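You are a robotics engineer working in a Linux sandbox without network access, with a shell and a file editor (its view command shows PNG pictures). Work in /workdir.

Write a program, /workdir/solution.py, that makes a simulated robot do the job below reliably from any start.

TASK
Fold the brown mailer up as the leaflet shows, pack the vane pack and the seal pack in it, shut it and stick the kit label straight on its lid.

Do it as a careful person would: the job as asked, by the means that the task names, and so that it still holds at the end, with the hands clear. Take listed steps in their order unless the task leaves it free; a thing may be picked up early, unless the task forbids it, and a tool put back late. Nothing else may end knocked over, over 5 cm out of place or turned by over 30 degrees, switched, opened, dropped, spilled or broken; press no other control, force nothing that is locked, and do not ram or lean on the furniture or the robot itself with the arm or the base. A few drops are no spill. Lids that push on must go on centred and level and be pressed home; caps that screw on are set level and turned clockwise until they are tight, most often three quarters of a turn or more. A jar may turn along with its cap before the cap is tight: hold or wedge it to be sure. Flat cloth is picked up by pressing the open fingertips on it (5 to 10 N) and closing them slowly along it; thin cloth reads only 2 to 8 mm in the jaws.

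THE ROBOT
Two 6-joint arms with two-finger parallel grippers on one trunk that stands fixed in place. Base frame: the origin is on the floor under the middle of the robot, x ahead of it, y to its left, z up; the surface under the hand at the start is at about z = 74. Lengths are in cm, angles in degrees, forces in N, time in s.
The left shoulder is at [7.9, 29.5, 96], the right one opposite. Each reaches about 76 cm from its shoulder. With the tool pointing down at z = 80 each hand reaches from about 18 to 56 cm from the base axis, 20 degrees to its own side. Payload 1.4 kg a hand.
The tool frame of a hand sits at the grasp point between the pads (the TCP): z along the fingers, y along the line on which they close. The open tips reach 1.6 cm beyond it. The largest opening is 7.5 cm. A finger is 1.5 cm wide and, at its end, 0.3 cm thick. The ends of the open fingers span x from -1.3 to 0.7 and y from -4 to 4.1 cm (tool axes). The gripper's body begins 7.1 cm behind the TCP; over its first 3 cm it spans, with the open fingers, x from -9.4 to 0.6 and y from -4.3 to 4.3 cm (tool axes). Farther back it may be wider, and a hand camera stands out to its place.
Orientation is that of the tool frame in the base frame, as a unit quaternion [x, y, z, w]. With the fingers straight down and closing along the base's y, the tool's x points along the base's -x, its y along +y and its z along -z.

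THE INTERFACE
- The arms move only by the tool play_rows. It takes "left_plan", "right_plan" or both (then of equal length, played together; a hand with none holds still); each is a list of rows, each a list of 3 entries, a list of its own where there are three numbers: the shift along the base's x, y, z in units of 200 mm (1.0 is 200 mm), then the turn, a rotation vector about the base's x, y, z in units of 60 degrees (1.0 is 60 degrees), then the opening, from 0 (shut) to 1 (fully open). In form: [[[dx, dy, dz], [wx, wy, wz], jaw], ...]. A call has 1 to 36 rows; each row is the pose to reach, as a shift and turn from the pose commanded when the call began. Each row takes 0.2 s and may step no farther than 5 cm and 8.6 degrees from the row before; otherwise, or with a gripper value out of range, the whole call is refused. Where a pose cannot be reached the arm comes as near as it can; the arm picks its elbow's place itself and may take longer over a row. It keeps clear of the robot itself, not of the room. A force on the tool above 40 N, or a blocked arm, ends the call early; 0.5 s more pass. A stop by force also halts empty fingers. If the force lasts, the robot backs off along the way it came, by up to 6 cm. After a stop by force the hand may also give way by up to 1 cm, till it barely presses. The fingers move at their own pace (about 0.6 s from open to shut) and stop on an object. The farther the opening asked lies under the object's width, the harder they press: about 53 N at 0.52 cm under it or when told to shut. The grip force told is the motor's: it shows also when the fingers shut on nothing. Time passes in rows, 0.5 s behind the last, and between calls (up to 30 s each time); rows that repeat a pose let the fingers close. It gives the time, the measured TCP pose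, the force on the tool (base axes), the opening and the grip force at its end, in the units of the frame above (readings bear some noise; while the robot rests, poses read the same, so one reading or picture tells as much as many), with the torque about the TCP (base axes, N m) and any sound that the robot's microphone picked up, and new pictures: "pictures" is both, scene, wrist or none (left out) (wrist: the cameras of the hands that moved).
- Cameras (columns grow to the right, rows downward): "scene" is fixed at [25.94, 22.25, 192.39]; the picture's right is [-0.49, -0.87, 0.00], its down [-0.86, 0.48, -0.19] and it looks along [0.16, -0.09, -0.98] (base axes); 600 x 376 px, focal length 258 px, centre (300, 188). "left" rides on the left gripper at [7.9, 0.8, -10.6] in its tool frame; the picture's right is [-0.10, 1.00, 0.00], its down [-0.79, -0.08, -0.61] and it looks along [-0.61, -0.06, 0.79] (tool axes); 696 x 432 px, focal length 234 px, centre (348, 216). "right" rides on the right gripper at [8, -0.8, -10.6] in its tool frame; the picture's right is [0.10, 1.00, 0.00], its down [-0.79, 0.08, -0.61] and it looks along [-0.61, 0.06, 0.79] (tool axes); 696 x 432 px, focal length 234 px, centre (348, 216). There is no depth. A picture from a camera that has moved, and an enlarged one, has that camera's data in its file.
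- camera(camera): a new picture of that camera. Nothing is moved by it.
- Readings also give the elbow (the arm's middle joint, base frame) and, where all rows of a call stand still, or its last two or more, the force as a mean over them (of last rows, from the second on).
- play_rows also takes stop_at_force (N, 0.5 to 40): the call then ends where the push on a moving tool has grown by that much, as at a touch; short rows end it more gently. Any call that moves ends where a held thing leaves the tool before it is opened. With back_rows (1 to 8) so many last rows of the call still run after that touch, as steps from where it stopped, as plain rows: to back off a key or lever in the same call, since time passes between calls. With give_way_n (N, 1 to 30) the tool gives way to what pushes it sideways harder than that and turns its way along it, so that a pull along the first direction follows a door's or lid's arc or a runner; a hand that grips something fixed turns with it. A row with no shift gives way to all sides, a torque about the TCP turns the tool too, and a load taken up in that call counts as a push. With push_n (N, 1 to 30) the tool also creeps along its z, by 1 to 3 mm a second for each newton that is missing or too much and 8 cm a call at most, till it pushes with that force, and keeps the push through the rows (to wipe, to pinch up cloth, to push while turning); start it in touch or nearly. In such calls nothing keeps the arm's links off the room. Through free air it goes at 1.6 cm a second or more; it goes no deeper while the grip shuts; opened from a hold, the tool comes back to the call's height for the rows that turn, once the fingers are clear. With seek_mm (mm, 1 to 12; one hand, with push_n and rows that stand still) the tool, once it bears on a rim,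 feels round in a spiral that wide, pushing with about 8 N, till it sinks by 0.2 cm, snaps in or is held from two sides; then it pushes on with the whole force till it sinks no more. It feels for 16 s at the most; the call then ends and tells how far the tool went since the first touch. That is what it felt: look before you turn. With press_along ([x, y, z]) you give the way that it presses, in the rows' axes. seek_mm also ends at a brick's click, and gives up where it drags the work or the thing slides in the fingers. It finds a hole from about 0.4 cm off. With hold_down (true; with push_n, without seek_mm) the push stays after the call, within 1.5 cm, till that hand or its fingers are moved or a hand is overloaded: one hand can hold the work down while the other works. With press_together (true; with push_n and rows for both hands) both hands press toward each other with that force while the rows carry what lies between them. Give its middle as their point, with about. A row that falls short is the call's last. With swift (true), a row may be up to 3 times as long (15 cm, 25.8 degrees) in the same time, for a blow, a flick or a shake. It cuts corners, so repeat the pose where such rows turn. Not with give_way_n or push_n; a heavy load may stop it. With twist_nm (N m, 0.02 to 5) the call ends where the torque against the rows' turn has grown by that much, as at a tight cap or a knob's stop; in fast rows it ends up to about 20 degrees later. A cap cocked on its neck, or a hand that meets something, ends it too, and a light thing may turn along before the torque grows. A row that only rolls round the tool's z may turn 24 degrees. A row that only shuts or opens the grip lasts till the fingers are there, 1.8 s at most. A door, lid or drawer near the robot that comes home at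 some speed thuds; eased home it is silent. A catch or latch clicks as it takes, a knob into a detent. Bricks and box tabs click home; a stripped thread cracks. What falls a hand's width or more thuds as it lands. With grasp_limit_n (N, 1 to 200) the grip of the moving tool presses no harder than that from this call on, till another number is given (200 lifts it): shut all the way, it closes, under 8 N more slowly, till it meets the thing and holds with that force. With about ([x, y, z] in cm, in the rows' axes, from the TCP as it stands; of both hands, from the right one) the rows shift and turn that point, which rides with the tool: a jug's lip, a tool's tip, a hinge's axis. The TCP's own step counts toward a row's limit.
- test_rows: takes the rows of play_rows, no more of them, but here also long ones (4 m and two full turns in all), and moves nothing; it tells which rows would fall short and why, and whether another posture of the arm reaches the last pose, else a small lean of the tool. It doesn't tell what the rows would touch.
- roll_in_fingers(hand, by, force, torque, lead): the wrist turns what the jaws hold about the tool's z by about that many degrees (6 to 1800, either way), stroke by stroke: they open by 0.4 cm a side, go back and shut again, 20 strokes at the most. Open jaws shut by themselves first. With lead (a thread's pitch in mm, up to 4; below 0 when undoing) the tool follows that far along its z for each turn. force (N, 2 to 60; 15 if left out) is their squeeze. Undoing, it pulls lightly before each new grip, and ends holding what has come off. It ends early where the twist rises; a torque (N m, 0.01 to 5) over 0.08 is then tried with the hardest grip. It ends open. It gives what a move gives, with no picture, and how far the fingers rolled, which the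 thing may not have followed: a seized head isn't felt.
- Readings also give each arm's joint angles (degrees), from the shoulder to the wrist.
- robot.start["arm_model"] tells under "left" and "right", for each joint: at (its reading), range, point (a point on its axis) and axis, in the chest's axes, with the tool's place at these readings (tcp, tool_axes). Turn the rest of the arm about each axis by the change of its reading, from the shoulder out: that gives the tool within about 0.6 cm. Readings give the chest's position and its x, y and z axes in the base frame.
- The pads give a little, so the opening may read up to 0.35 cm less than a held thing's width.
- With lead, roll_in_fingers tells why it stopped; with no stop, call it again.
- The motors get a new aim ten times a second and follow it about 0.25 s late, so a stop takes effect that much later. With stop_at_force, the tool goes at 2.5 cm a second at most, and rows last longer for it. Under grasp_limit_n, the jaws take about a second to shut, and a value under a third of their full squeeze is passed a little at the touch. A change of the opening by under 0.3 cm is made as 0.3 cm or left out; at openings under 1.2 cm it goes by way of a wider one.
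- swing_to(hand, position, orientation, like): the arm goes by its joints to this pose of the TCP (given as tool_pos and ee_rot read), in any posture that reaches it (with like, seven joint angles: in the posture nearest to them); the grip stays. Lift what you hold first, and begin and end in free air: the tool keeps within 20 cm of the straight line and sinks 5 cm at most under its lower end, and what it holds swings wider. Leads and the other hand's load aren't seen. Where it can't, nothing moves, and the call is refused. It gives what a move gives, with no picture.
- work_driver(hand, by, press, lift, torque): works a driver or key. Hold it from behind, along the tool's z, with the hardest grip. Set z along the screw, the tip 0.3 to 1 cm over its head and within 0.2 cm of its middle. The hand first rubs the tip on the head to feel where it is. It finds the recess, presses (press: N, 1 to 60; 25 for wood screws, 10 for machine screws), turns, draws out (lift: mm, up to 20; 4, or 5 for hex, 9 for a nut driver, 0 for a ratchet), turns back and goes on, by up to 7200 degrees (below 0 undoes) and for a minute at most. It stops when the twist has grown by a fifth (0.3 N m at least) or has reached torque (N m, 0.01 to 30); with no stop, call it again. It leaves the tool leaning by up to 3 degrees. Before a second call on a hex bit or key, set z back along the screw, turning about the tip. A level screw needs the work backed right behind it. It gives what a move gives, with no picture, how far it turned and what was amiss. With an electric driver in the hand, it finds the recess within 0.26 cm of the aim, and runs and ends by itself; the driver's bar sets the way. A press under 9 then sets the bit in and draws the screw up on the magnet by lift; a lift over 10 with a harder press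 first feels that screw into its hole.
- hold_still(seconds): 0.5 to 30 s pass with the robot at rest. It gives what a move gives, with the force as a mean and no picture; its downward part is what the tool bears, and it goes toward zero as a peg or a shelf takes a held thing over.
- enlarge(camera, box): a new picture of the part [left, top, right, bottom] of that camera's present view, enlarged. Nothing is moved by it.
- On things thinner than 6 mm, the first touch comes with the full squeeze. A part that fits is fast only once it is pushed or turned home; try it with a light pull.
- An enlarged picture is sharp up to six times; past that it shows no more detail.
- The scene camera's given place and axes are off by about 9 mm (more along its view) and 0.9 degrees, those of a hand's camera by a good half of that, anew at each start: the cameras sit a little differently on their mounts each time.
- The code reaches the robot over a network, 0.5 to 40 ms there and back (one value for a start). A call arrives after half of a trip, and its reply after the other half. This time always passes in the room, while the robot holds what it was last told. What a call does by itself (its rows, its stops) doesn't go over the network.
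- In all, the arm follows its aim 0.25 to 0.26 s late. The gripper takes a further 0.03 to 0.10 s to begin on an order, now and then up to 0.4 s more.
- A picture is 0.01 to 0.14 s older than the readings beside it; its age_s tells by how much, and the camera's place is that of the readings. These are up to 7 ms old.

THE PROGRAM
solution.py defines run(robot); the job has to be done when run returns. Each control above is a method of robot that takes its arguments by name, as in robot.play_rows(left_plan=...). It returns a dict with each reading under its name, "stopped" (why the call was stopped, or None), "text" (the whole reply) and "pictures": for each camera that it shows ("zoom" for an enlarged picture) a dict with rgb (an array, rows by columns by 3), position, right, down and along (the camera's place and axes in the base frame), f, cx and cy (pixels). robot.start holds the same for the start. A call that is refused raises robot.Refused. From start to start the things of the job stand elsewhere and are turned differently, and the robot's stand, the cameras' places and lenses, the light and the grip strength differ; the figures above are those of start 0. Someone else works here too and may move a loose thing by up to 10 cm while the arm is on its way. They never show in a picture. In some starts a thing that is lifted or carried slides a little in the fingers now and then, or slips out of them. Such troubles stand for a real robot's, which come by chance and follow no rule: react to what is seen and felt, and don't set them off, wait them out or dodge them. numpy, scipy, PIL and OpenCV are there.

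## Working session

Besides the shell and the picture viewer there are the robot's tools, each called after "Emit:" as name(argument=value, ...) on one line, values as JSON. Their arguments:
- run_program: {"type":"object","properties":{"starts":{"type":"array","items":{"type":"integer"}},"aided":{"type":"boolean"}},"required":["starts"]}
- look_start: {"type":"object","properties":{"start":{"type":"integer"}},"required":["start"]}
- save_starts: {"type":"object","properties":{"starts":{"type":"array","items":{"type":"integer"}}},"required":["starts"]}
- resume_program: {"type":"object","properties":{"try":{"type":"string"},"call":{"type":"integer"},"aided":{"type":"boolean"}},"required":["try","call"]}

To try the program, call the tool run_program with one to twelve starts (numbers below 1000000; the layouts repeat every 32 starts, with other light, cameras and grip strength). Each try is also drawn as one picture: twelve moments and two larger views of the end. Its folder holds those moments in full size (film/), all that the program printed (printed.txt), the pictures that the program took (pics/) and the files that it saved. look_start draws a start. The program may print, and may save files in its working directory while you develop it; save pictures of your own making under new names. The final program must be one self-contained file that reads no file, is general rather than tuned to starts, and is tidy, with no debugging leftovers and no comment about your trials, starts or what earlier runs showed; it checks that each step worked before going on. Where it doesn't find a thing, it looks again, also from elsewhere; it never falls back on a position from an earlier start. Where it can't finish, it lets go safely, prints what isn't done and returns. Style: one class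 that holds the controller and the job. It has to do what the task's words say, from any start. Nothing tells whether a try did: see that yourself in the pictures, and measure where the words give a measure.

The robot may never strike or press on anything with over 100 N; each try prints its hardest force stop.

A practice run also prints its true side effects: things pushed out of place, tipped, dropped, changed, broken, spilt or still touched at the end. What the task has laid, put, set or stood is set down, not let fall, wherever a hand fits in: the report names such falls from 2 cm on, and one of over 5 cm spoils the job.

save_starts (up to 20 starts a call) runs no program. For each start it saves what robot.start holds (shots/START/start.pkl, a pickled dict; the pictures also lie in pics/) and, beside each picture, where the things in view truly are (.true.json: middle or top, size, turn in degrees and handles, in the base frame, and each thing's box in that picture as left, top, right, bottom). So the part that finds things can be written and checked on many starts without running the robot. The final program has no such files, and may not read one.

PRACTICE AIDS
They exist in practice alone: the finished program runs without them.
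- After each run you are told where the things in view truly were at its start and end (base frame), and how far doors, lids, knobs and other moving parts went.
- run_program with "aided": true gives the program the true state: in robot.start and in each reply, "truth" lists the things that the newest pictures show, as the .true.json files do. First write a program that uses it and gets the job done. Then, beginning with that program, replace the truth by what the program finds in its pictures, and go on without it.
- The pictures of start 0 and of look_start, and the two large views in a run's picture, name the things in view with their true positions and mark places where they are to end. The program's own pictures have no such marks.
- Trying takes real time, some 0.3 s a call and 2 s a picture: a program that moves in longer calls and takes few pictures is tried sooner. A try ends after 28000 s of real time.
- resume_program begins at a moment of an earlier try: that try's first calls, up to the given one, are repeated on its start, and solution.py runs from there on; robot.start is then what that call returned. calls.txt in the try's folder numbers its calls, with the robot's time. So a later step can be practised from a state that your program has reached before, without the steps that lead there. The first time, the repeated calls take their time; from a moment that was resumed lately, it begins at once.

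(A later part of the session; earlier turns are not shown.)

```bash
cd /workdir; cat src/h_shut.py src/j_job.py src/f_packs.py
```

```text
    # ------------------------------------------------------------------ shutting the lid

    def shut_lid(self, hand):
        """Take the lid's front crease between the jaws, lead the flap in behind the front wall, and press the lid home.

        The other hand backs the box; it is the flap's spring against the front wall that keeps the lid shut.
        """
        side, other, rest = -SIDE[hand], OTHER[hand], self.angle('flap')
        at, outward = self.plane(-90, 0, side, 30), self.box_frame()[1][:, 1]
        backing = self.box_pose((0, 6.9, 4.6), 90 + 68 * side, (-51 * side, 20))

        def crease(angle):
            return (-6.15, 6.65) + polar(90 - angle, 11.95)

        def on_flap(angle, bend):
            return crease(angle) + polar(90 - angle - bend, 3.6) + polar(180 - angle - bend, 0.15)

        def on_lid(angle, back=3.6):
            return crease(angle) + polar(-90 - angle, back) + polar(180 - angle, 0.15)

        def bending(angle, bend):
            tip = on_flap(angle, bend)
            force = polar(heading((-6.15, 6.65) - tip), 0.17 * max(bend - rest, 0))
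            return self.astride(at, tip, tip - (5.5, 0), force)

        def wedge(angle, bend=116, push=7):
            return self.astride(at, on_flap(angle, bend), on_lid(angle, np.interp(angle, (10, 35), (2.2, 3.6))),
                                polar(-90 - angle, push) + polar(-angle, self.spring(angle, 17.4) / 11))

        def pressed(angle, force):
            return self.astride(at, on_lid(angle) + polar(0.5 * angle - 45, 7), on_lid(angle), (0, -force))

        def backed(poses, step=0.7):
            braced = [backing._replace(force=-outward * max(pose.force @ outward - 1, 0)) for pose in poses]
            self.move(step, **{hand: poses, other: braced})

        self.approach(**{hand: self.shifted(bending(0, rest), 3 * UP), other: self.shifted(backing, 2.5 * outward)})
        self.trim(hand, other)
        backed([bending(0, rest)])
        self.note('touch', hand, other)
        backed([bending(12 * share, rest + share * (116 - rest)) for share in np.linspace(0.2, 1, 5)])
        self.note('bent', hand, other)
        backed([wedge(angle) for angle in range(14, 39, 6)])
        self.note('38', hand, other)
        backed([wedge(angle) for angle in range(44, 63, 6)])
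        self.note('62', hand, other)
        backed([wedge(68, 114), wedge(73, 110, 5)])
        self.note('73', hand, other)
        backed([pressed(73, 4), pressed(80, 6), pressed(86, 7), pressed(91, 10)])
        self.note('90', hand, other)
        self.move(**{other: self.shifted(backing, 2.5 * outward)})
        self.wait(20)
        self.note('90', hand)
        self.withdraw(hand, 8)
        self.note('off', hand)
        self.creased('lid', 89, 3)
        self.creased('flap', 91, 1)

    def crease_flap(self):
        """Pinch the flap from above and turn it far forward while the lid leans back, so that the flap stays bent."""
        at, start = self.plane(90, -3, -1, 45), (self.angle('flap'), -self.angle('lid'))
        bend, lean, rest = 118, 52, 64

        def bent(angle, back, jaw=0.0, radius=3.0):
            place = (6.15, 6.65) + polar(90 - back, 11.95) + polar(90 - back + angle, radius)
            return at(place, back - angle, jaw=jaw, face=0)

        self.grip_front('left', bent(*start, 0.8, 7.5), low=True)
        self.push('right', [bent(*start, 0.8)], 1.5)
        self.pinch('right', 'flap')
        self.push('right', [bent(*angles) for angles in np.linspace(start, (bend, lean), 11)[1:]], 1.2)
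        self.wait(5)
        self.note('bent', 'right')
        self.push('right', [bent(*angles) for angles in np.linspace((bend, lean), (rest, -8), 6)[1:]], 1.2)
        self.push('right', [bent(rest, 0)] + [bent(rest, 0, 0.5)] * 3 + [bent(rest, 0, 0.5, 8)], 2)
        self.note('let go', 'right')
        self.release_front('left')
        self.creased('flap', rest)
        self.creased('lid', 0, 5)

    def fold_wing(self, hand):
        """Sweep a wing forward with one finger, then pinch it flat to the lid, so that it stays turned in."""
        side = -SIDE[hand]

        def swept(angle, share=1.0, radius=4.3, width=5.5):
            along, normal = (np.r_[polar(way), 0] * (side, -1, 0) for way in (angle, angle - 90))
            give = share * np.interp(angle, (0, 30, 60, 90, 120), (0, 1.7, 2, 1.2, 0))
            lean = give + polar(self.angle('lid'), 5.35)[1]
            tip = (8.7 * side, 6.2 - lean + width / 2, 12) + radius * along + 0.5 * normal
            force = share * self.spring(angle, 11) / radius * -normal * (1, angle < 90, 0)
            return self.box_pose(tip, 90 - 90 * side, (54 * side, -4), width / JAW_SPAN, force)

        self.creased(hand + ' wing', self.angle(hand + ' wing'))
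        self.grip_front(OTHER[hand], swept(-25, 0, 8), low=True)
        self.push(hand, [swept(-25, 0, 4.7)] + [swept(angle, 1, 4.7) for angle in range(0, 31, 15)], 1)
        self.note('30', hand)
        self.push(hand, [swept(angle) for angle in range(45, 61, 15)], 1)
        self.note('60', hand)
        self.push(hand, [swept(angle) for angle in range(75, 106, 15)], 1)
        self.note('105', hand)
        self.push(hand, [swept(120, width=5), swept(135, width=4.3), swept(150, 0.5, width=3.2)], 1)
        self.push(hand, [swept(176, 0, 3.6, 0.6)._replace(jaw=0.0)] * 3)
        self.wait(3)
        self.note('flat', hand)
        pinched = self.opening(hand) > 0.45
        self.push(hand, [swept(150, 0, width=3.2), swept(120, 0, width=5), swept(90, 0), swept(60, 0, 6)], 1.5)
        self.release_front(OTHER[hand])
        self.note('wing', hand)
        self.creased(hand + ' wing', 97 if pinched else 45)

    # ------------------------------------------------------------------ the job

    def back_off(self):
        """After a trouble: put back what is carried, let go of the card and draw both hands clear."""
        put_back, self.put_back = self.put_back, None
        if put_back:
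            with suppress(*self.troubles):
                put_back()
        for hand in HANDS:
            with suppress(*self.troubles):
                width = self.opening(hand) + 1.5 * (self.opening(hand) > 0.1)
                self.move(dwell=2, **{hand: self.shifted(self.goal[hand], 0)._replace(jaw=min(width / JAW_SPAN, 1))})
                self.withdraw(hand, 5)

    def achieve(self, what, done, moves, usual=None, tries=4):
        """Make some moves until a look shows that they have worked; `usual` is the mailer's place for them."""
        self.undone = what
        while not done():
            self.check(tries, 'it has not worked in several tries')
            tries -= 1
            try:
                if usual:
                    self.arrange(moves, usual)
                moves()
            except self.troubles as trouble:
                print(f'Trouble with {what}: {trouble}.')
                self.back_off()
            self.look()

    def clear_packs(self):
        for name in sorted(PACKS, key=lambda name: -self.things[name][1]):
            self.achieve(f'putting the {name} aside', partial(self.is_aside, name), partial(self.put_aside, name))

    def fold_up(self):
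        """Make a box of the blank."""
        self.achieve('raising the back wall', lambda: self.angle('back') > 72, self.fold_back, BACK_PLACE, 12)
        self.achieve('raising the front wall', lambda: self.angle('front') > 72, self.raise_front_wall, FRONT_PLACE)
        for hand in HANDS:
            self.achieve(f'turning in the {hand} ears', partial(self.ears_are_in, hand),
                         partial(self.turn_in_ears, hand), FRONT_PLACE)
            self.achieve(f'locking the {hand} side', partial(self.side_is_locked, hand),
                         partial(self.fold_side, hand), FRONT_PLACE, 6)
            side = [f'{hand} {part}' for part in ('outer', 'top', 'inner', 'front ear', 'back ear')]
            for name in ('front', 'back', *side):
                self.creased(name, 89.6, 0.3)

    def fill_and_shut(self):
        """Pack both packs, turn the flap and the wings in, and shut the lid."""
        for name in ('vane pack', 'seal pack'):
            self.achieve(f'packing the {name}', partial(self.is_packed, name), partial(self.pack, name), tries=6)
        self.achieve('creasing the flap', lambda: self.angle('flap') > 50, self.crease_flap, FLAP_PLACE)
        for hand in HANDS:
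            self.achieve(f'turning in the {hand} wing', lambda: self.angle(hand + ' wing') > 84,
                         partial(self.fold_wing, hand), FRONT_PLACE)
        self.achieve('shutting the lid', lambda: self.angle('lid') > 83, partial(self.shut_lid, 'left'), FRONT_PLACE)

    def work(self):
        """Do the whole job, or as much of it as can be done."""
        try:
            self.survey()
            self.clear_packs()
            self.fold_up()
            self.fill_and_shut()
            self.achieve('sticking the label on', self.is_labelled, self.label_lid)
            self.press_label()
        except self.troubles as trouble:
            print(f'Not done: {self.undone}, and all after it ({trouble}).')
            self.back_off()
        with suppress(*self.troubles):
            self.park()

    # ------------------------------------------------------------------ the packs

    def pack_pose(self, place, lean, height=0.0):
        """The left hand's pose, open across the width of a pack that lies at (x, y, yaw)."""
        return self.pose((*place[:2], TABLE + height + 0.5), turn(z=place[2]) @ tool_axes(0, lean), 1.0)

    def pull_nearer(self, name, place):
        """Draw a pack toward the left arm with a fingertip on its top."""
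        tip = np.array([*place[:2], TABLE + PACKS[name][2]])
        home = heading(self.mount['left'] - tip)
        axes, pull = tool_axes(home + 180, polar(home, 38)), np.r_[polar(home, 8), 0]
        self.travel(left=self.pose(tip + 2 * UP, axes))
        self.move(step=0.7, left=[self.pose(tip + shift, axes, force=-6 * UP) for shift in (0, pull)]
                  + [self.pose(tip + pull + 3 * UP, axes)])

    def pick_pack(self, name, leans):
        """Grip a pack with one of the leans, the easiest; return that lean."""
        for _ in range(6):
            if name not in self.things:
                self.park('left')
                self.find(name)
            place = self.forget(name)
            grips = [(place + (0, 0, flip), lean) for lean in leans for flip in (0, 180)]
            eases = [min(self.margin('left', self.pack_pose(*grip, height)) for height in (0, 7)) for grip in grips]
            place, lean = grips[np.argmax(np.minimum(eases, 12))]
            if max(eases) < 2:
                self.pull_nearer(name, place)
                continue
            self.travel(left=self.pack_pose(place, lean, 7))
            self.trim('left')
            if not self.spot(name, self.picture('left'), place, 24):
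                continue
            miss = self.things[name] - place
            miss[2] = wrap(miss[2], 180)
            if np.linalg.norm(miss * (1, 1, 0.2)) > 3:
                continue
            self.forget(name)
            grip = self.pack_pose(place + miss, lean)
            self.move(step=1.5, left=[self.shifted(grip, 3 * UP), grip])
            self.move(dwell=4, left=grip._replace(jaw=0.0))
            self.note('gripped', 'left', cam=None)
            if self.holds(name):
                self.put_back = partial(self.set_pack_down, name, grip, 4)
                return lean
            self.move(dwell=2, left=grip)
            self.move(left=self.shifted(grip, 7 * UP))
        raise RuntimeError(f'the {name} cannot be gripped')

    def holds(self, name):
        return abs(self.opening('left') - PACKS[name][1]) < 0.6

    def set_pack_down(self, name, pose, over):
        """Carry the gripped pack to some height over a pose, set it straight down and let go."""
        pose = pose._replace(jaw=0.0)
        for stage in (partial(self.move, 2, left=self.shifted(self.goal['left'], 4 * UP)),
                      partial(self.travel, 4.0, left=self.shifted(pose, over * UP)),
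                      partial(self.move, 1.5, left=self.shifted(pose, 2 * UP)),
                      partial(self.move, 0.6, left=self.shifted(pose, -0.1 * UP))):
            self.check(self.holds(name), f'the {name} has slipped out of the jaws')
            stage()
        loose = pose._replace(jaw=(PACKS[name][1] + 1.2) / JAW_SPAN)
        self.move(dwell=3, left=loose)
        self.put_back = None
        self.move(step=2, left=self.shifted(loose, (over + 2) * UP))

    def put_aside(self, name):
        """Put a pack out of the way, so that the blank has room to be turned."""
        lean = self.pick_pack(name, [(along, across) for across in (0, -8, 8) for along in (0, -15, 15, -30, 30)])
        places = [np.array([x, 54.0, 0]) for x in range(28, 46, 2)]
        place = max(places, key=lambda place: min(self.room_at(np.array([[*place[:2], TABLE]]))[0], 7.5))
        self.set_pack_down(name, self.pack_pose(place, lean), 5)
        self.spot(name, self.picture('left'), place, 24)

    def is_aside(self, name):
        return name in self.things and self.things[name][1] > 50

    def packed_at(self, name):
        """Where (box x) a pack lies in the mailer, or None; seen from above, all else in there is brown."""
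        origin, axes = self.box_frame()
        picture = self.picture('scene', origin, 30)
        cells = np.stack(np.meshgrid(np.arange(-8.6, 8.7, 0.2), np.arange(-5.5, 5.6, 0.2), 2.0), -1).reshape(-1, 3)
        pixels = self.project(picture, origin + cells @ axes.T)[0]
        light = self.sample(picture['light'], pixels)
        tint = self.sample(picture['brown'], pixels) / (light + 10)
        found = tint < -0.3 if name == 'vane pack' else (np.abs(tint) < 0.12) & (light > np.median(light))
        print('packed', name, found.sum() * 0.04, cells[found].mean(0) if found.any() else None)  # debug
        return float(np.median(cells[found, 0])) if found.sum() * 0.2 ** 2 > 10 else None

    def is_packed(self, name):
        return self.packed_at(name) is not None

    def pack(self, name):
        """Lay a pack on the bottom of the mailer, beside the other one; the hand leans away from the lid."""
        def pose():
            origin, axes = self.box_frame()
            return self.pack_pose((*(origin + axes @ (x, -0.3, 0))[:2], self.model['box'][2] + 90), lean, height)

        other, lean = self.packed_at(next(other for other in PACKS if other != name)), (-27, 0)
        x = 3.6 if other is None else -3 * np.sign(other)
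        height = CARD + (1.8 if other is not None and abs(other) < 2.2 else 0)
        self.arrange(lambda: self.move(left=[self.shifted(pose(), 11 * UP), pose()]), FRONT_PLACE)
        self.pick_pack(name, [lean])
        self.check(not self.has_moved(), 'the mailer has been moved')
        self.set_pack_down(name, pose(), 9)
```

```bash
cd /workdir; cat src/i_label.py src/e_slide.py
```

```text
    # ------------------------------------------------------------------ the label

    def label_pose(self, place, grip, shift, slope, jaw=0.0):
        """The right hand's pose on the loose end of a label that lies at (x, y, yaw).

        `grip` tells how far the fingers point aside of the label's length, and their roll. The pinched end is
        shifted, and turned by the rotation vector `slope`, in the label's axes.
        """
        aside, roll = grip
        axes = turn(z=place[2])
        tip = (*place[:2], TABLE) + axes @ np.add((-3.6, -2.4 * np.sign(aside), 0), shift)
        return self.pose(tip, axes @ turn(*slope) @ turn(z=aside) @ turn(y=90) @ turn(z=roll), jaw)

    def label_pick(self, place, grip, tilt, way):
        """The poses in which the jaws take the label from the feeder: beside it, on it, and two that peel it off."""
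        slope = (*polar(grip[0] + 90, tilt), 0)
        return [self.label_pose(place, grip, (*shift, LABEL[2] + height), slope, jaw) for shift, height, jaw in
                ((polar(way, -3.2), 0.1, 0.36), ((0, 0), 0.1, 0.36), ((-1, 0), 3, 0.0), ((-0.5, 0), 8, 0.0))]

    def plan_label_pick(self):
        """The flattest way in which the right hand can take the label: the arguments for label_pick."""
        place, options = self.things['label'], []
        for aside, roll, tilt in product(range(-90, 91, 15), (-90, 90), range(15, 51, 5)):
            if aside * np.sign(roll) > 45:
                continue
            for way in (0, 90 * np.sign(aside)):
                poses = self.label_pick(place, (aside, roll), tilt, way)
                balls = [self.balls('right', pose) for pose in poses[:2]]
                margins = [self.margin('right', pose) for pose in poses]
                room = min((self.room_at(centres) - radii)[2 * len(FINGER_BALLS):].min() for centres, radii in balls)
                ease = min(min(margins[:3]) / 4, margins[3] / 3 + 1, room)
                merit = 12 * min(ease, 1.5) + min(ease, 4) - tilt - 0.08 * abs(aside)
                options.append((merit, (aside, roll), tilt, way))
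        return max(options)[1:]

    def pick_label(self, plan):
        """Pinch the label's loose end and peel it off the feeder."""
        place = self.things['label']
        beside, on, *peeled = self.label_pick(place, *plan)
        self.travel(right=beside)
        self.trim('right')
        self.check(self.label_shift(place, LABEL[2], 1.5) is not None, 'the label is not where it was')
        self.move(step=1, right=on)
        self.move(dwell=4, right=on._replace(jaw=0.0))
        self.put_back = partial(self.return_label, beside, on, peeled)
        self.note('pinched', 'right')
        self.move(step=0.8, right=peeled)

    def return_label(self, beside, on, peeled):
        """Lay the held label back on the feeder."""
        self.travel(7.0, right=peeled[1])
        self.move(step=0.8, right=[peeled[0], on._replace(jaw=0.0)] + [on] * 4 + [beside])

    def label_goal(self):
        """The label's place (x, y, yaw) on the lid."""
        origin, axes = self.box_frame()
        return np.r_[(origin + axes @ (2, 0.15, 0))[:2], self.model['box'][2] + 90]

    def label_shift(self, place, height, within, slope=0.0):
        """How far (x, y, yaw) the label is from a place; None if it doesn't show within so many cm of it.

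        `height` is that of its far edge, from which it slopes up.
        """
        def plane(x, y):
            along = (x - place[0]) * polar(place[2])[0] + (y - place[1]) * polar(place[2])[1]
            return height + (LABEL[0] / 2 - along) * np.tan(np.radians(slope))

        if self.rehearsal is not None:
            return np.zeros(3)
        size = (polar(slope, LABEL[0])[0], LABEL[1], plane)
        for camera in ('scene', *HANDS):
            picture = self.picture(camera, (*place[:2], TABLE + height) if camera == 'scene' else None, 26)
            found, score = self.find_rectangle(picture, place, 2 * within, size, self.whiteness)
            shift = found + (*polar(place[2], (LABEL[0] - size[0]) / -2), 0) - place
            shift[2] = wrap(shift[2], 180)
            print('label', camera, shift, score)  # debug
            if score > 0.33 and np.linalg.norm(shift[:2]) < within and abs(shift[2]) < 10 * within:
                return shift
        return None

    def laid(self, place, grip, slope, lift=0.0, jaw=0.0):
        """The pose that holds the label's end up, so that it slopes down to the lid with its far edge in place."""
        ahead, height = (8.6, LID_TOP + lift) - polar(-slope, 8.55)
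        return self.label_pose(place, grip, (ahead, 0, height), (0, 22, 0), jaw)

    def follow_box(self):
        """Find the shut mailer again from above, with the hands where they are; return the label's place on it."""
        if self.rehearsal is None:
            self.locate(self.picture('scene', self.box_frame()[0], 44))
        return self.label_goal()

    def lay_label(self, grip):
        """Lay the held label on the lid, far edge first, and anew while it lies askew; return the place aimed at."""
        place = self.label_goal()
        self.travel(7.0, right=self.laid(place, grip, 33, 2))
        self.trim('right')
        self.note('hover', 'right')
        shift = self.label_shift(place, LID_TOP + 2, 4, 33)
        if shift is None and self.label_shift(self.things['label'], LABEL[2], 1.5) is not None:
            self.put_back = None
            raise RuntimeError('the label has stayed on the feeder')
        error = 0 if shift is None else shift * (np.abs(shift) > (1.5, 1.5, 12))
        for tries_left in range(3, -1, -1):
            place = self.follow_box() - error
            self.move(step=0.8, right=self.laid(place, grip, 33, 2))
            self.move(step=0.5, right=[self.laid(place, grip, slope) for slope in (33, 26, 20, 14, 9)])
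            self.note('laid', 'right')
            goal = self.follow_box()
            shift = self.label_shift(goal, LID_TOP, 3, 7)
            if not tries_left or shift is None or (np.abs(shift) < (0.6, 0.6, 2.5)).all():
                break
            error = goal + shift - place
            self.dab(-5.5, 0, 10)
            self.move(step=0.6, right=[self.laid(place, grip, *rise) for rise in ((20, 0), (33, 0), (40, 1), (33, 3))])
            self.note('peeled', 'right', 'left')
            self.move(step=0.6, left=[self.dab_pose(-5.5, 0, lift) for lift in (0, 3)])
            self.park('left')
        return place

    def stick_label(self, grip):
        """Lay the held label on the lid, and hold it down while the fingers leave it."""
        loose = self.laid(self.lay_label(grip), grip, 9, 0.6, 0.2)
        self.dab(2, 3, 8)
        self.put_back = None
        self.note('held', 'right', 'left')
        self.move(dwell=3, right=loose)
        self.move(step=0.5, right=self.shifted(loose, -4 * loose.axes[:, 2]))
        self.move(right=self.shifted(self.goal['right'], 5 * UP))
        self.move(step=1, left=self.dab_pose(2, 3, 2))

    def dab_pose(self, x, y, lift=0.0, force=0.0):
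        """The left fingertip on or over a point of the shut lid."""
        origin, axes = self.box_frame()
        return self.pose(origin + axes @ (x, y, LID_TOP + lift), tool_axes(0, (-5, 25)), force=-force * UP)

    def dab(self, x, y, force):
        """Bring the left fingertip down on a point of the shut lid."""
        self.travel(left=self.dab_pose(x, y, 3))
        self.move(step=0.6, left=[self.dab_pose(x, y), self.dab_pose(x, y, force=force)])

    def press_label(self):
        """Press the label on all over, from its far edge to the near one."""
        self.travel(left=self.dab_pose(2, 4.2, 2))
        for y in np.linspace(4.4, -4.1, 7):
            self.move(step=0.8, left=[self.dab_pose(x, y, *press) for x in (2, -0.6, 4.6)
                                      for press in ((1.2, 0), (0, 0), (0, 8), (0, 8), (0, 0), (1.2, 0))])
        self.withdraw('left', 5)
        self.look()
        self.check(self.is_labelled(1.0), 'it does not lie straight')

    def label_lid(self):
        """Turn the mailer to suit the grip that the feeder allows, and bring the label over."""
        self.find('label')
        plan = self.plan_label_pick()
        print('plan', plan)  # debug
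        self.arrange(partial(self.stick_label, plan[0]), (43, 9, -18 - plan[0][0]))
        self.pick_label(plan)
        self.stick_label(plan[0])
        self.park('right')

    def is_labelled(self, within=2.5):
        return self.label_shift(self.label_goal(), LID_TOP, within) is not None

    # ------------------------------------------------------------------ sliding the mailer

    def angle(self, name):
        return self.model[name][0]

    def card_points(self, but=()):
        """Points all over the mailer as it stands, but for some of its panels."""
        points, owners = np.vstack([self.surface[0], self.edges[0]]), np.r_[self.surface[1], self.edges[2]]
        wanted = ~np.isin(np.array(list(PANELS))[owners], but)
        return self.placed(self.panel_frames(), points[wanted], owners[wanted])

    def card_room(self, boxes):
        """How far the mailer would be from other things at each of an array of places (x, y, yaw)."""
        local = self.in_box(self.placed(self.panel_frames(), self.edges[0][::3], self.edges[2][::3]))
        flat = (boxes[..., 0] + 1j * boxes[..., 1])[..., None] + \
            np.exp(1j * np.radians(boxes[..., 2:])) * (local[:, 0] + 1j * local[:, 1])
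        heights = np.broadcast_to(local[:, 2] + TABLE, flat.shape)
        return self.room_at(np.stack([flat.real, flat.imag, heights], -1)).min(-1)

    def next_stop(self, goal):
        """The end of the next straight slide on the best way for the mailer to a goal."""
        pitch, middle = np.array([2, 2, 7.5]), np.array([8, 16, 0])
        cells = np.moveaxis(np.indices((17, 33, 48)), 0, -1)
        boxes = goal + (cells - middle) * pitch
        remote = np.maximum(np.abs(boxes[..., :2] - (39, 0)) - (5, 9), 0).sum(-1)
        toll = 1 + 6 * np.maximum(2.5 - self.card_room(boxes), 0) ** 2 + (remote / 5) ** 2
        to_go = np.full(toll.shape, np.inf)
        to_go[tuple(middle)] = toll[tuple(middle)]
        cross = np.abs(np.indices((3, 3, 3)) - 1).sum(0) <= 1
        for _ in range(90):
            to_go = np.minimum(to_go, toll + minimum_filter(to_go, footprint=cross, mode='wrap'))
        moves = boxes - self.model['box']
        moves[..., 2] = wrap(moves[..., 2])
        near = np.abs(moves[..., 2]) <= 55
        start = (self.model['box'] - goal) / pitch + middle
        line = start + np.linspace(0.04, 0.96, 12)[:, None, None] * moves[near] / pitch
        effort = map_coordinates(toll, np.moveaxis(line, -1, 0), order=1, mode='grid-wrap').mean(0)
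        costs = (to_go - toll / 2)[near] + (0.9 * effort - 0.5) * np.abs(moves[near] / pitch).sum(1)
        return self.model['box'] + moves[near][costs.argmin()]

    def press_poses(self, hand, box):
        """For spots on the flat card, the easiest way to press there while the box goes to a place.

        Each is (ease, the pose now, the pose at the end).
        """
        origin, axes = self.box_frame()
        height = CARD if self.angle('back') < 12 else LID_TOP
        spots = FLAT_SPOTS[:2 if height > CARD else -2 if self.angle('front') > 8 else None]
        options = []
        for (x, y), way in product(spots, (-1, 1)):
            tip, ways = origin + axes @ (x * way, y, height), []
            home = heading(self.mount[hand] - tip)
            for roll, aside, lean in PRESS_STANCES:
                first = self.pose(tip, tool_axes(roll * SIDE[hand], polar(home + aside * SIDE[hand], lean)))
                shift = self.tip_of(self.carried(first, box)) - tip
                last = self.pose(tip + shift, first.axes, force=6 * shift / (np.linalg.norm(shift) + 0.1))
                ease = min(self.ease(hand, first), self.ease(hand, last), 2 - 0.01 * len(ways))
                ways.append((ease, first, last))
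            options.append(max(ways, key=lambda way: way[0]))
        return options

    def press_pair(self, box):
        """The best two poses, left and right, in which to slide the mailer to a place, and their ease."""
        options = [[(ease, first, [self.balls(hand, pose) for pose in (first, last)])
                    for ease, first, last in self.press_poses(hand, box)] for hand in HANDS]
        pairs = []
        for left_ease, left, left_balls in options[0]:
            for right_ease, right, right_balls in options[1]:
                ease = min(left_ease, right_ease, *(self.gap(*balls) - 1 for balls in zip(left_balls, right_balls)))
                merit = (ease + 3 * min(ease - 0.8, 0) + 0.2 * min(np.linalg.norm(left.point - right.point), 29)
                         - 0.1 * np.linalg.norm((left.point + right.point) / 2 - self.box_frame()[0]))
                pairs.append((merit, dict(left=left, right=right), ease))
        return max(pairs, key=lambda pair: pair[0])[1:]

    def slide(self, goal):
        """Press a fingertip of each hand on the mailer and slide it straight to a place, or part of the way."""
        for share in (1, 0.65, 0.35):
            box = self.model['box'] + share * (goal - self.model['box'])
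            firsts, ease = self.press_pair(box)
            if ease > 0.5:
                break
        self.check(ease > -1, 'the mailer is out of reach')
        self.approach(**{hand: self.shifted(first, 2 * UP) for hand, first in firsts.items()})
        stops, paths = np.linspace(self.model['box'], box, 9), {}
        for hand, first in firsts.items():
            tips = np.array([self.tip_of(self.carried(first, stop)) for stop in stops])
            ways = np.gradient(tips, axis=0)
            ways /= np.maximum(np.linalg.norm(ways, axis=1, keepdims=True), 0.1)
            paths[hand] = [self.pose(tip, first.axes, force=5.5 * way - 6 * UP) for tip, way in zip(tips, ways)]
        self.move(step=0.5, **{hand: [first, first._replace(force=-6 * UP)] for hand, first in firsts.items()})
        self.move(step=1.2, dwell=1, **paths)
        for _ in range(3):
            lacks = {hand: (self.tip_of(path[-1]) - self.fingertip(hand)) * (1, 1, 0) for hand, path in paths.items()}
            print('lacks', *[v[:2] for v in lacks.values()])  # debug
            if max(map(np.linalg.norm, lacks.values())) < 0.5:
                break
            self.move(step=0.6, dwell=1, **{hand: pose._replace(point=pose.point + lacks[hand].clip(-1, 1))
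                                            for hand, pose in self.goal.items()})
        self.move(step=1.2, **{hand: [path[-1]._replace(force=-3 * UP), self.shifted(path[-1], 2 * UP)]
                               for hand, path in paths.items()})
        self.model['box'] = box

    def on_panel(self, name, point):
        """Where a point of the flat blank is now, and the axes of its panel."""
        axes, shift = (frames[list(PANELS).index(name)] for frames in self.panel_frames())
        return shift + axes @ point, axes

    def carrying_grips(self, name, stops):
        """The grips on the front wall or the flap, each with its hand and the least ease on the way to each stop."""
        card, here = KDTree(self.in_box(self.card_points(but=[name]))), self.model['box']

        def ease(hand, grip, box, back):
            pose = self.carried(self.shifted(grip, -back * grip.axes[:, 2]), box)
            centres, radii = self.balls(hand, pose)
            room = card.query((centres - (*box[:2], TABLE)) @ turn(z=box[2]))[0] - radii
            return min(self.ease(hand, pose), room.min())

        spots, y = ((-3, 0, 3), -9.8) if name == 'front' else ((0,), 27.2)
        grips = []
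        for hand, x, roll, lean in product(HANDS, spots, (0, 180), (0, -25, 25)):
            tip, axes = self.on_panel(name, (x, y, CARD / 2))
            grip = self.pose(tip, axes @ turn(z=lean) @ turn(x=90 * np.sign(y)) @ turn(z=roll), 0.7)
            eases = [min(ease(hand, grip, box, back) for back in (0, 4.5)) for box in (here, *stops)]
            grips.append((hand, grip, np.minimum.accumulate(eases)[1:]))
        return grips

    def carry(self, goal):
        """Pinch the upright front wall, or else the flap, and take the mailer toward a place."""
        start, stops = self.model['box'], []
        while len(stops) < 12 and np.linalg.norm(wrap(goal - self.model['box'])) > 1:
            stop = self.next_stop(goal)
            stops += list(np.linspace(self.model['box'], stop, 4)[1:])
            self.model['box'] = stop
        self.model['box'] = start
        name = 'front' if self.angle('front') > 70 else 'flap'
        grips = self.carrying_grips(name, stops)
        for least in (1.5, 0.7, 0, -1):
            hand, grip, eases = max(grips, key=lambda grip: (10 + np.minimum(grip[2], 5))[grip[2] > least].sum())
            stops_reached = stops[:(eases > least).sum()]
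            if len(stops_reached) >= min(3, len(stops)):
                break
        print('carry', name, hand, eases)  # debug
        self.check(stops_reached, 'the mailer is out of reach')
        self.approach(**{hand: self.shifted(grip, -4.5 * grip.axes[:, 2]), OTHER[hand]: self.home(OTHER[hand])})
        self.move(**{hand: grip})
        self.pinch(hand, name)
        path = [self.carried(self.goal[hand], stop) for stop in (start, *stops_reached)]
        self.move(step=1.5, dwell=2, **{hand: [self.shifted(pose, 0.7 * UP) for pose in path] + path[-1:]})
        self.model['box'] = stops_reached[-1]
        self.move(dwell=2, **{hand: self.goal[hand]._replace(jaw=0.7)})
        self.withdraw(hand, 4.5)

    def rehearse(self, moves):
        """The (hand, pose) pairs that a function would lead the hands through, without moving them."""
        state, self.rehearsal = deepcopy((self.goal, self.model, self.spread)), []
        moves()
        poses, self.rehearsal = self.rehearsal, None
        self.goal, self.model, self.spread = state
        return poses

    def arrange(self, moves, usual):
        """Slide the mailer to a place near the usual one where it has room and some moves can be made."""
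        usual = np.array(usual, float)
        ease_at = self.rater(moves, usual)
        goal = self.model['box']
        best = ease_at(goal) if abs(wrap(goal[2] - usual[2])) < 22 else -9
        print('here', goal, round(best, 1))  # debug
        if best > 1:
            return
        shifts = np.stack(np.meshgrid(range(-8, 9, 2), range(-10, 29, 2), range(-18, 19, 6)), -1).reshape(-1, 3)
        for place in usual + shifts[np.linalg.norm(shifts * (1, 0.8, 0.4), axis=1).argsort()]:
            ease = ease_at(place, best + 0.3)
            if ease > best + 0.3:
                goal, best = place, ease
            if best > 2:
                break
        print('place', goal, round(best, 1))  # debug
        for count in range(13):
            miss = np.linalg.norm(np.r_[goal[:2] - self.model['box'][:2], 0.35 * wrap(goal[2] - self.model['box'][2])])
            if miss < 1 + 0.8 * count and ease_at(self.model['box']) > min(1, best - 0.5) - 0.1 * count:
                return
            if self.angle('back') < 12 or self.angle('lid') > 80:
                self.slide(self.next_stop(goal))
            else:
                self.carry(goal)
            self.look()
        raise RuntimeError('the mailer does not follow the fingers')

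    def creased(self, name, angle, spread=8.0):
        """Note the angle at which a panel has been left, and how far it may be off."""
        self.model[name][0], self.spread[name] = angle, spread

    def rater(self, moves, usual):
        """A function that tells with what ease some moves can be made at a place; it gives up below `least`."""
        here, self.model['box'] = self.model['box'], usual
        poses = [(hand, self.carried(pose, (0, 0, 0))) for hand, pose in self.rehearse(moves)]
        self.model['box'] = here

        def ease_at(box, least=-9):
            ease, spin = self.card_room(box) - 0.5, turn(z=box[2])
            for index, (hand, pose) in enumerate(poses):
                if ease <= least:
                    poses.insert(0, poses.pop(max(index - 1, 0)))
                    break
                placed = Pose(spin @ pose.point + (*box[:2], 0), spin @ pose.axes, pose.jaw, spin @ pose.force)
                ease = min(ease, self.ease(hand, placed))
            return ease
        return ease_at
```

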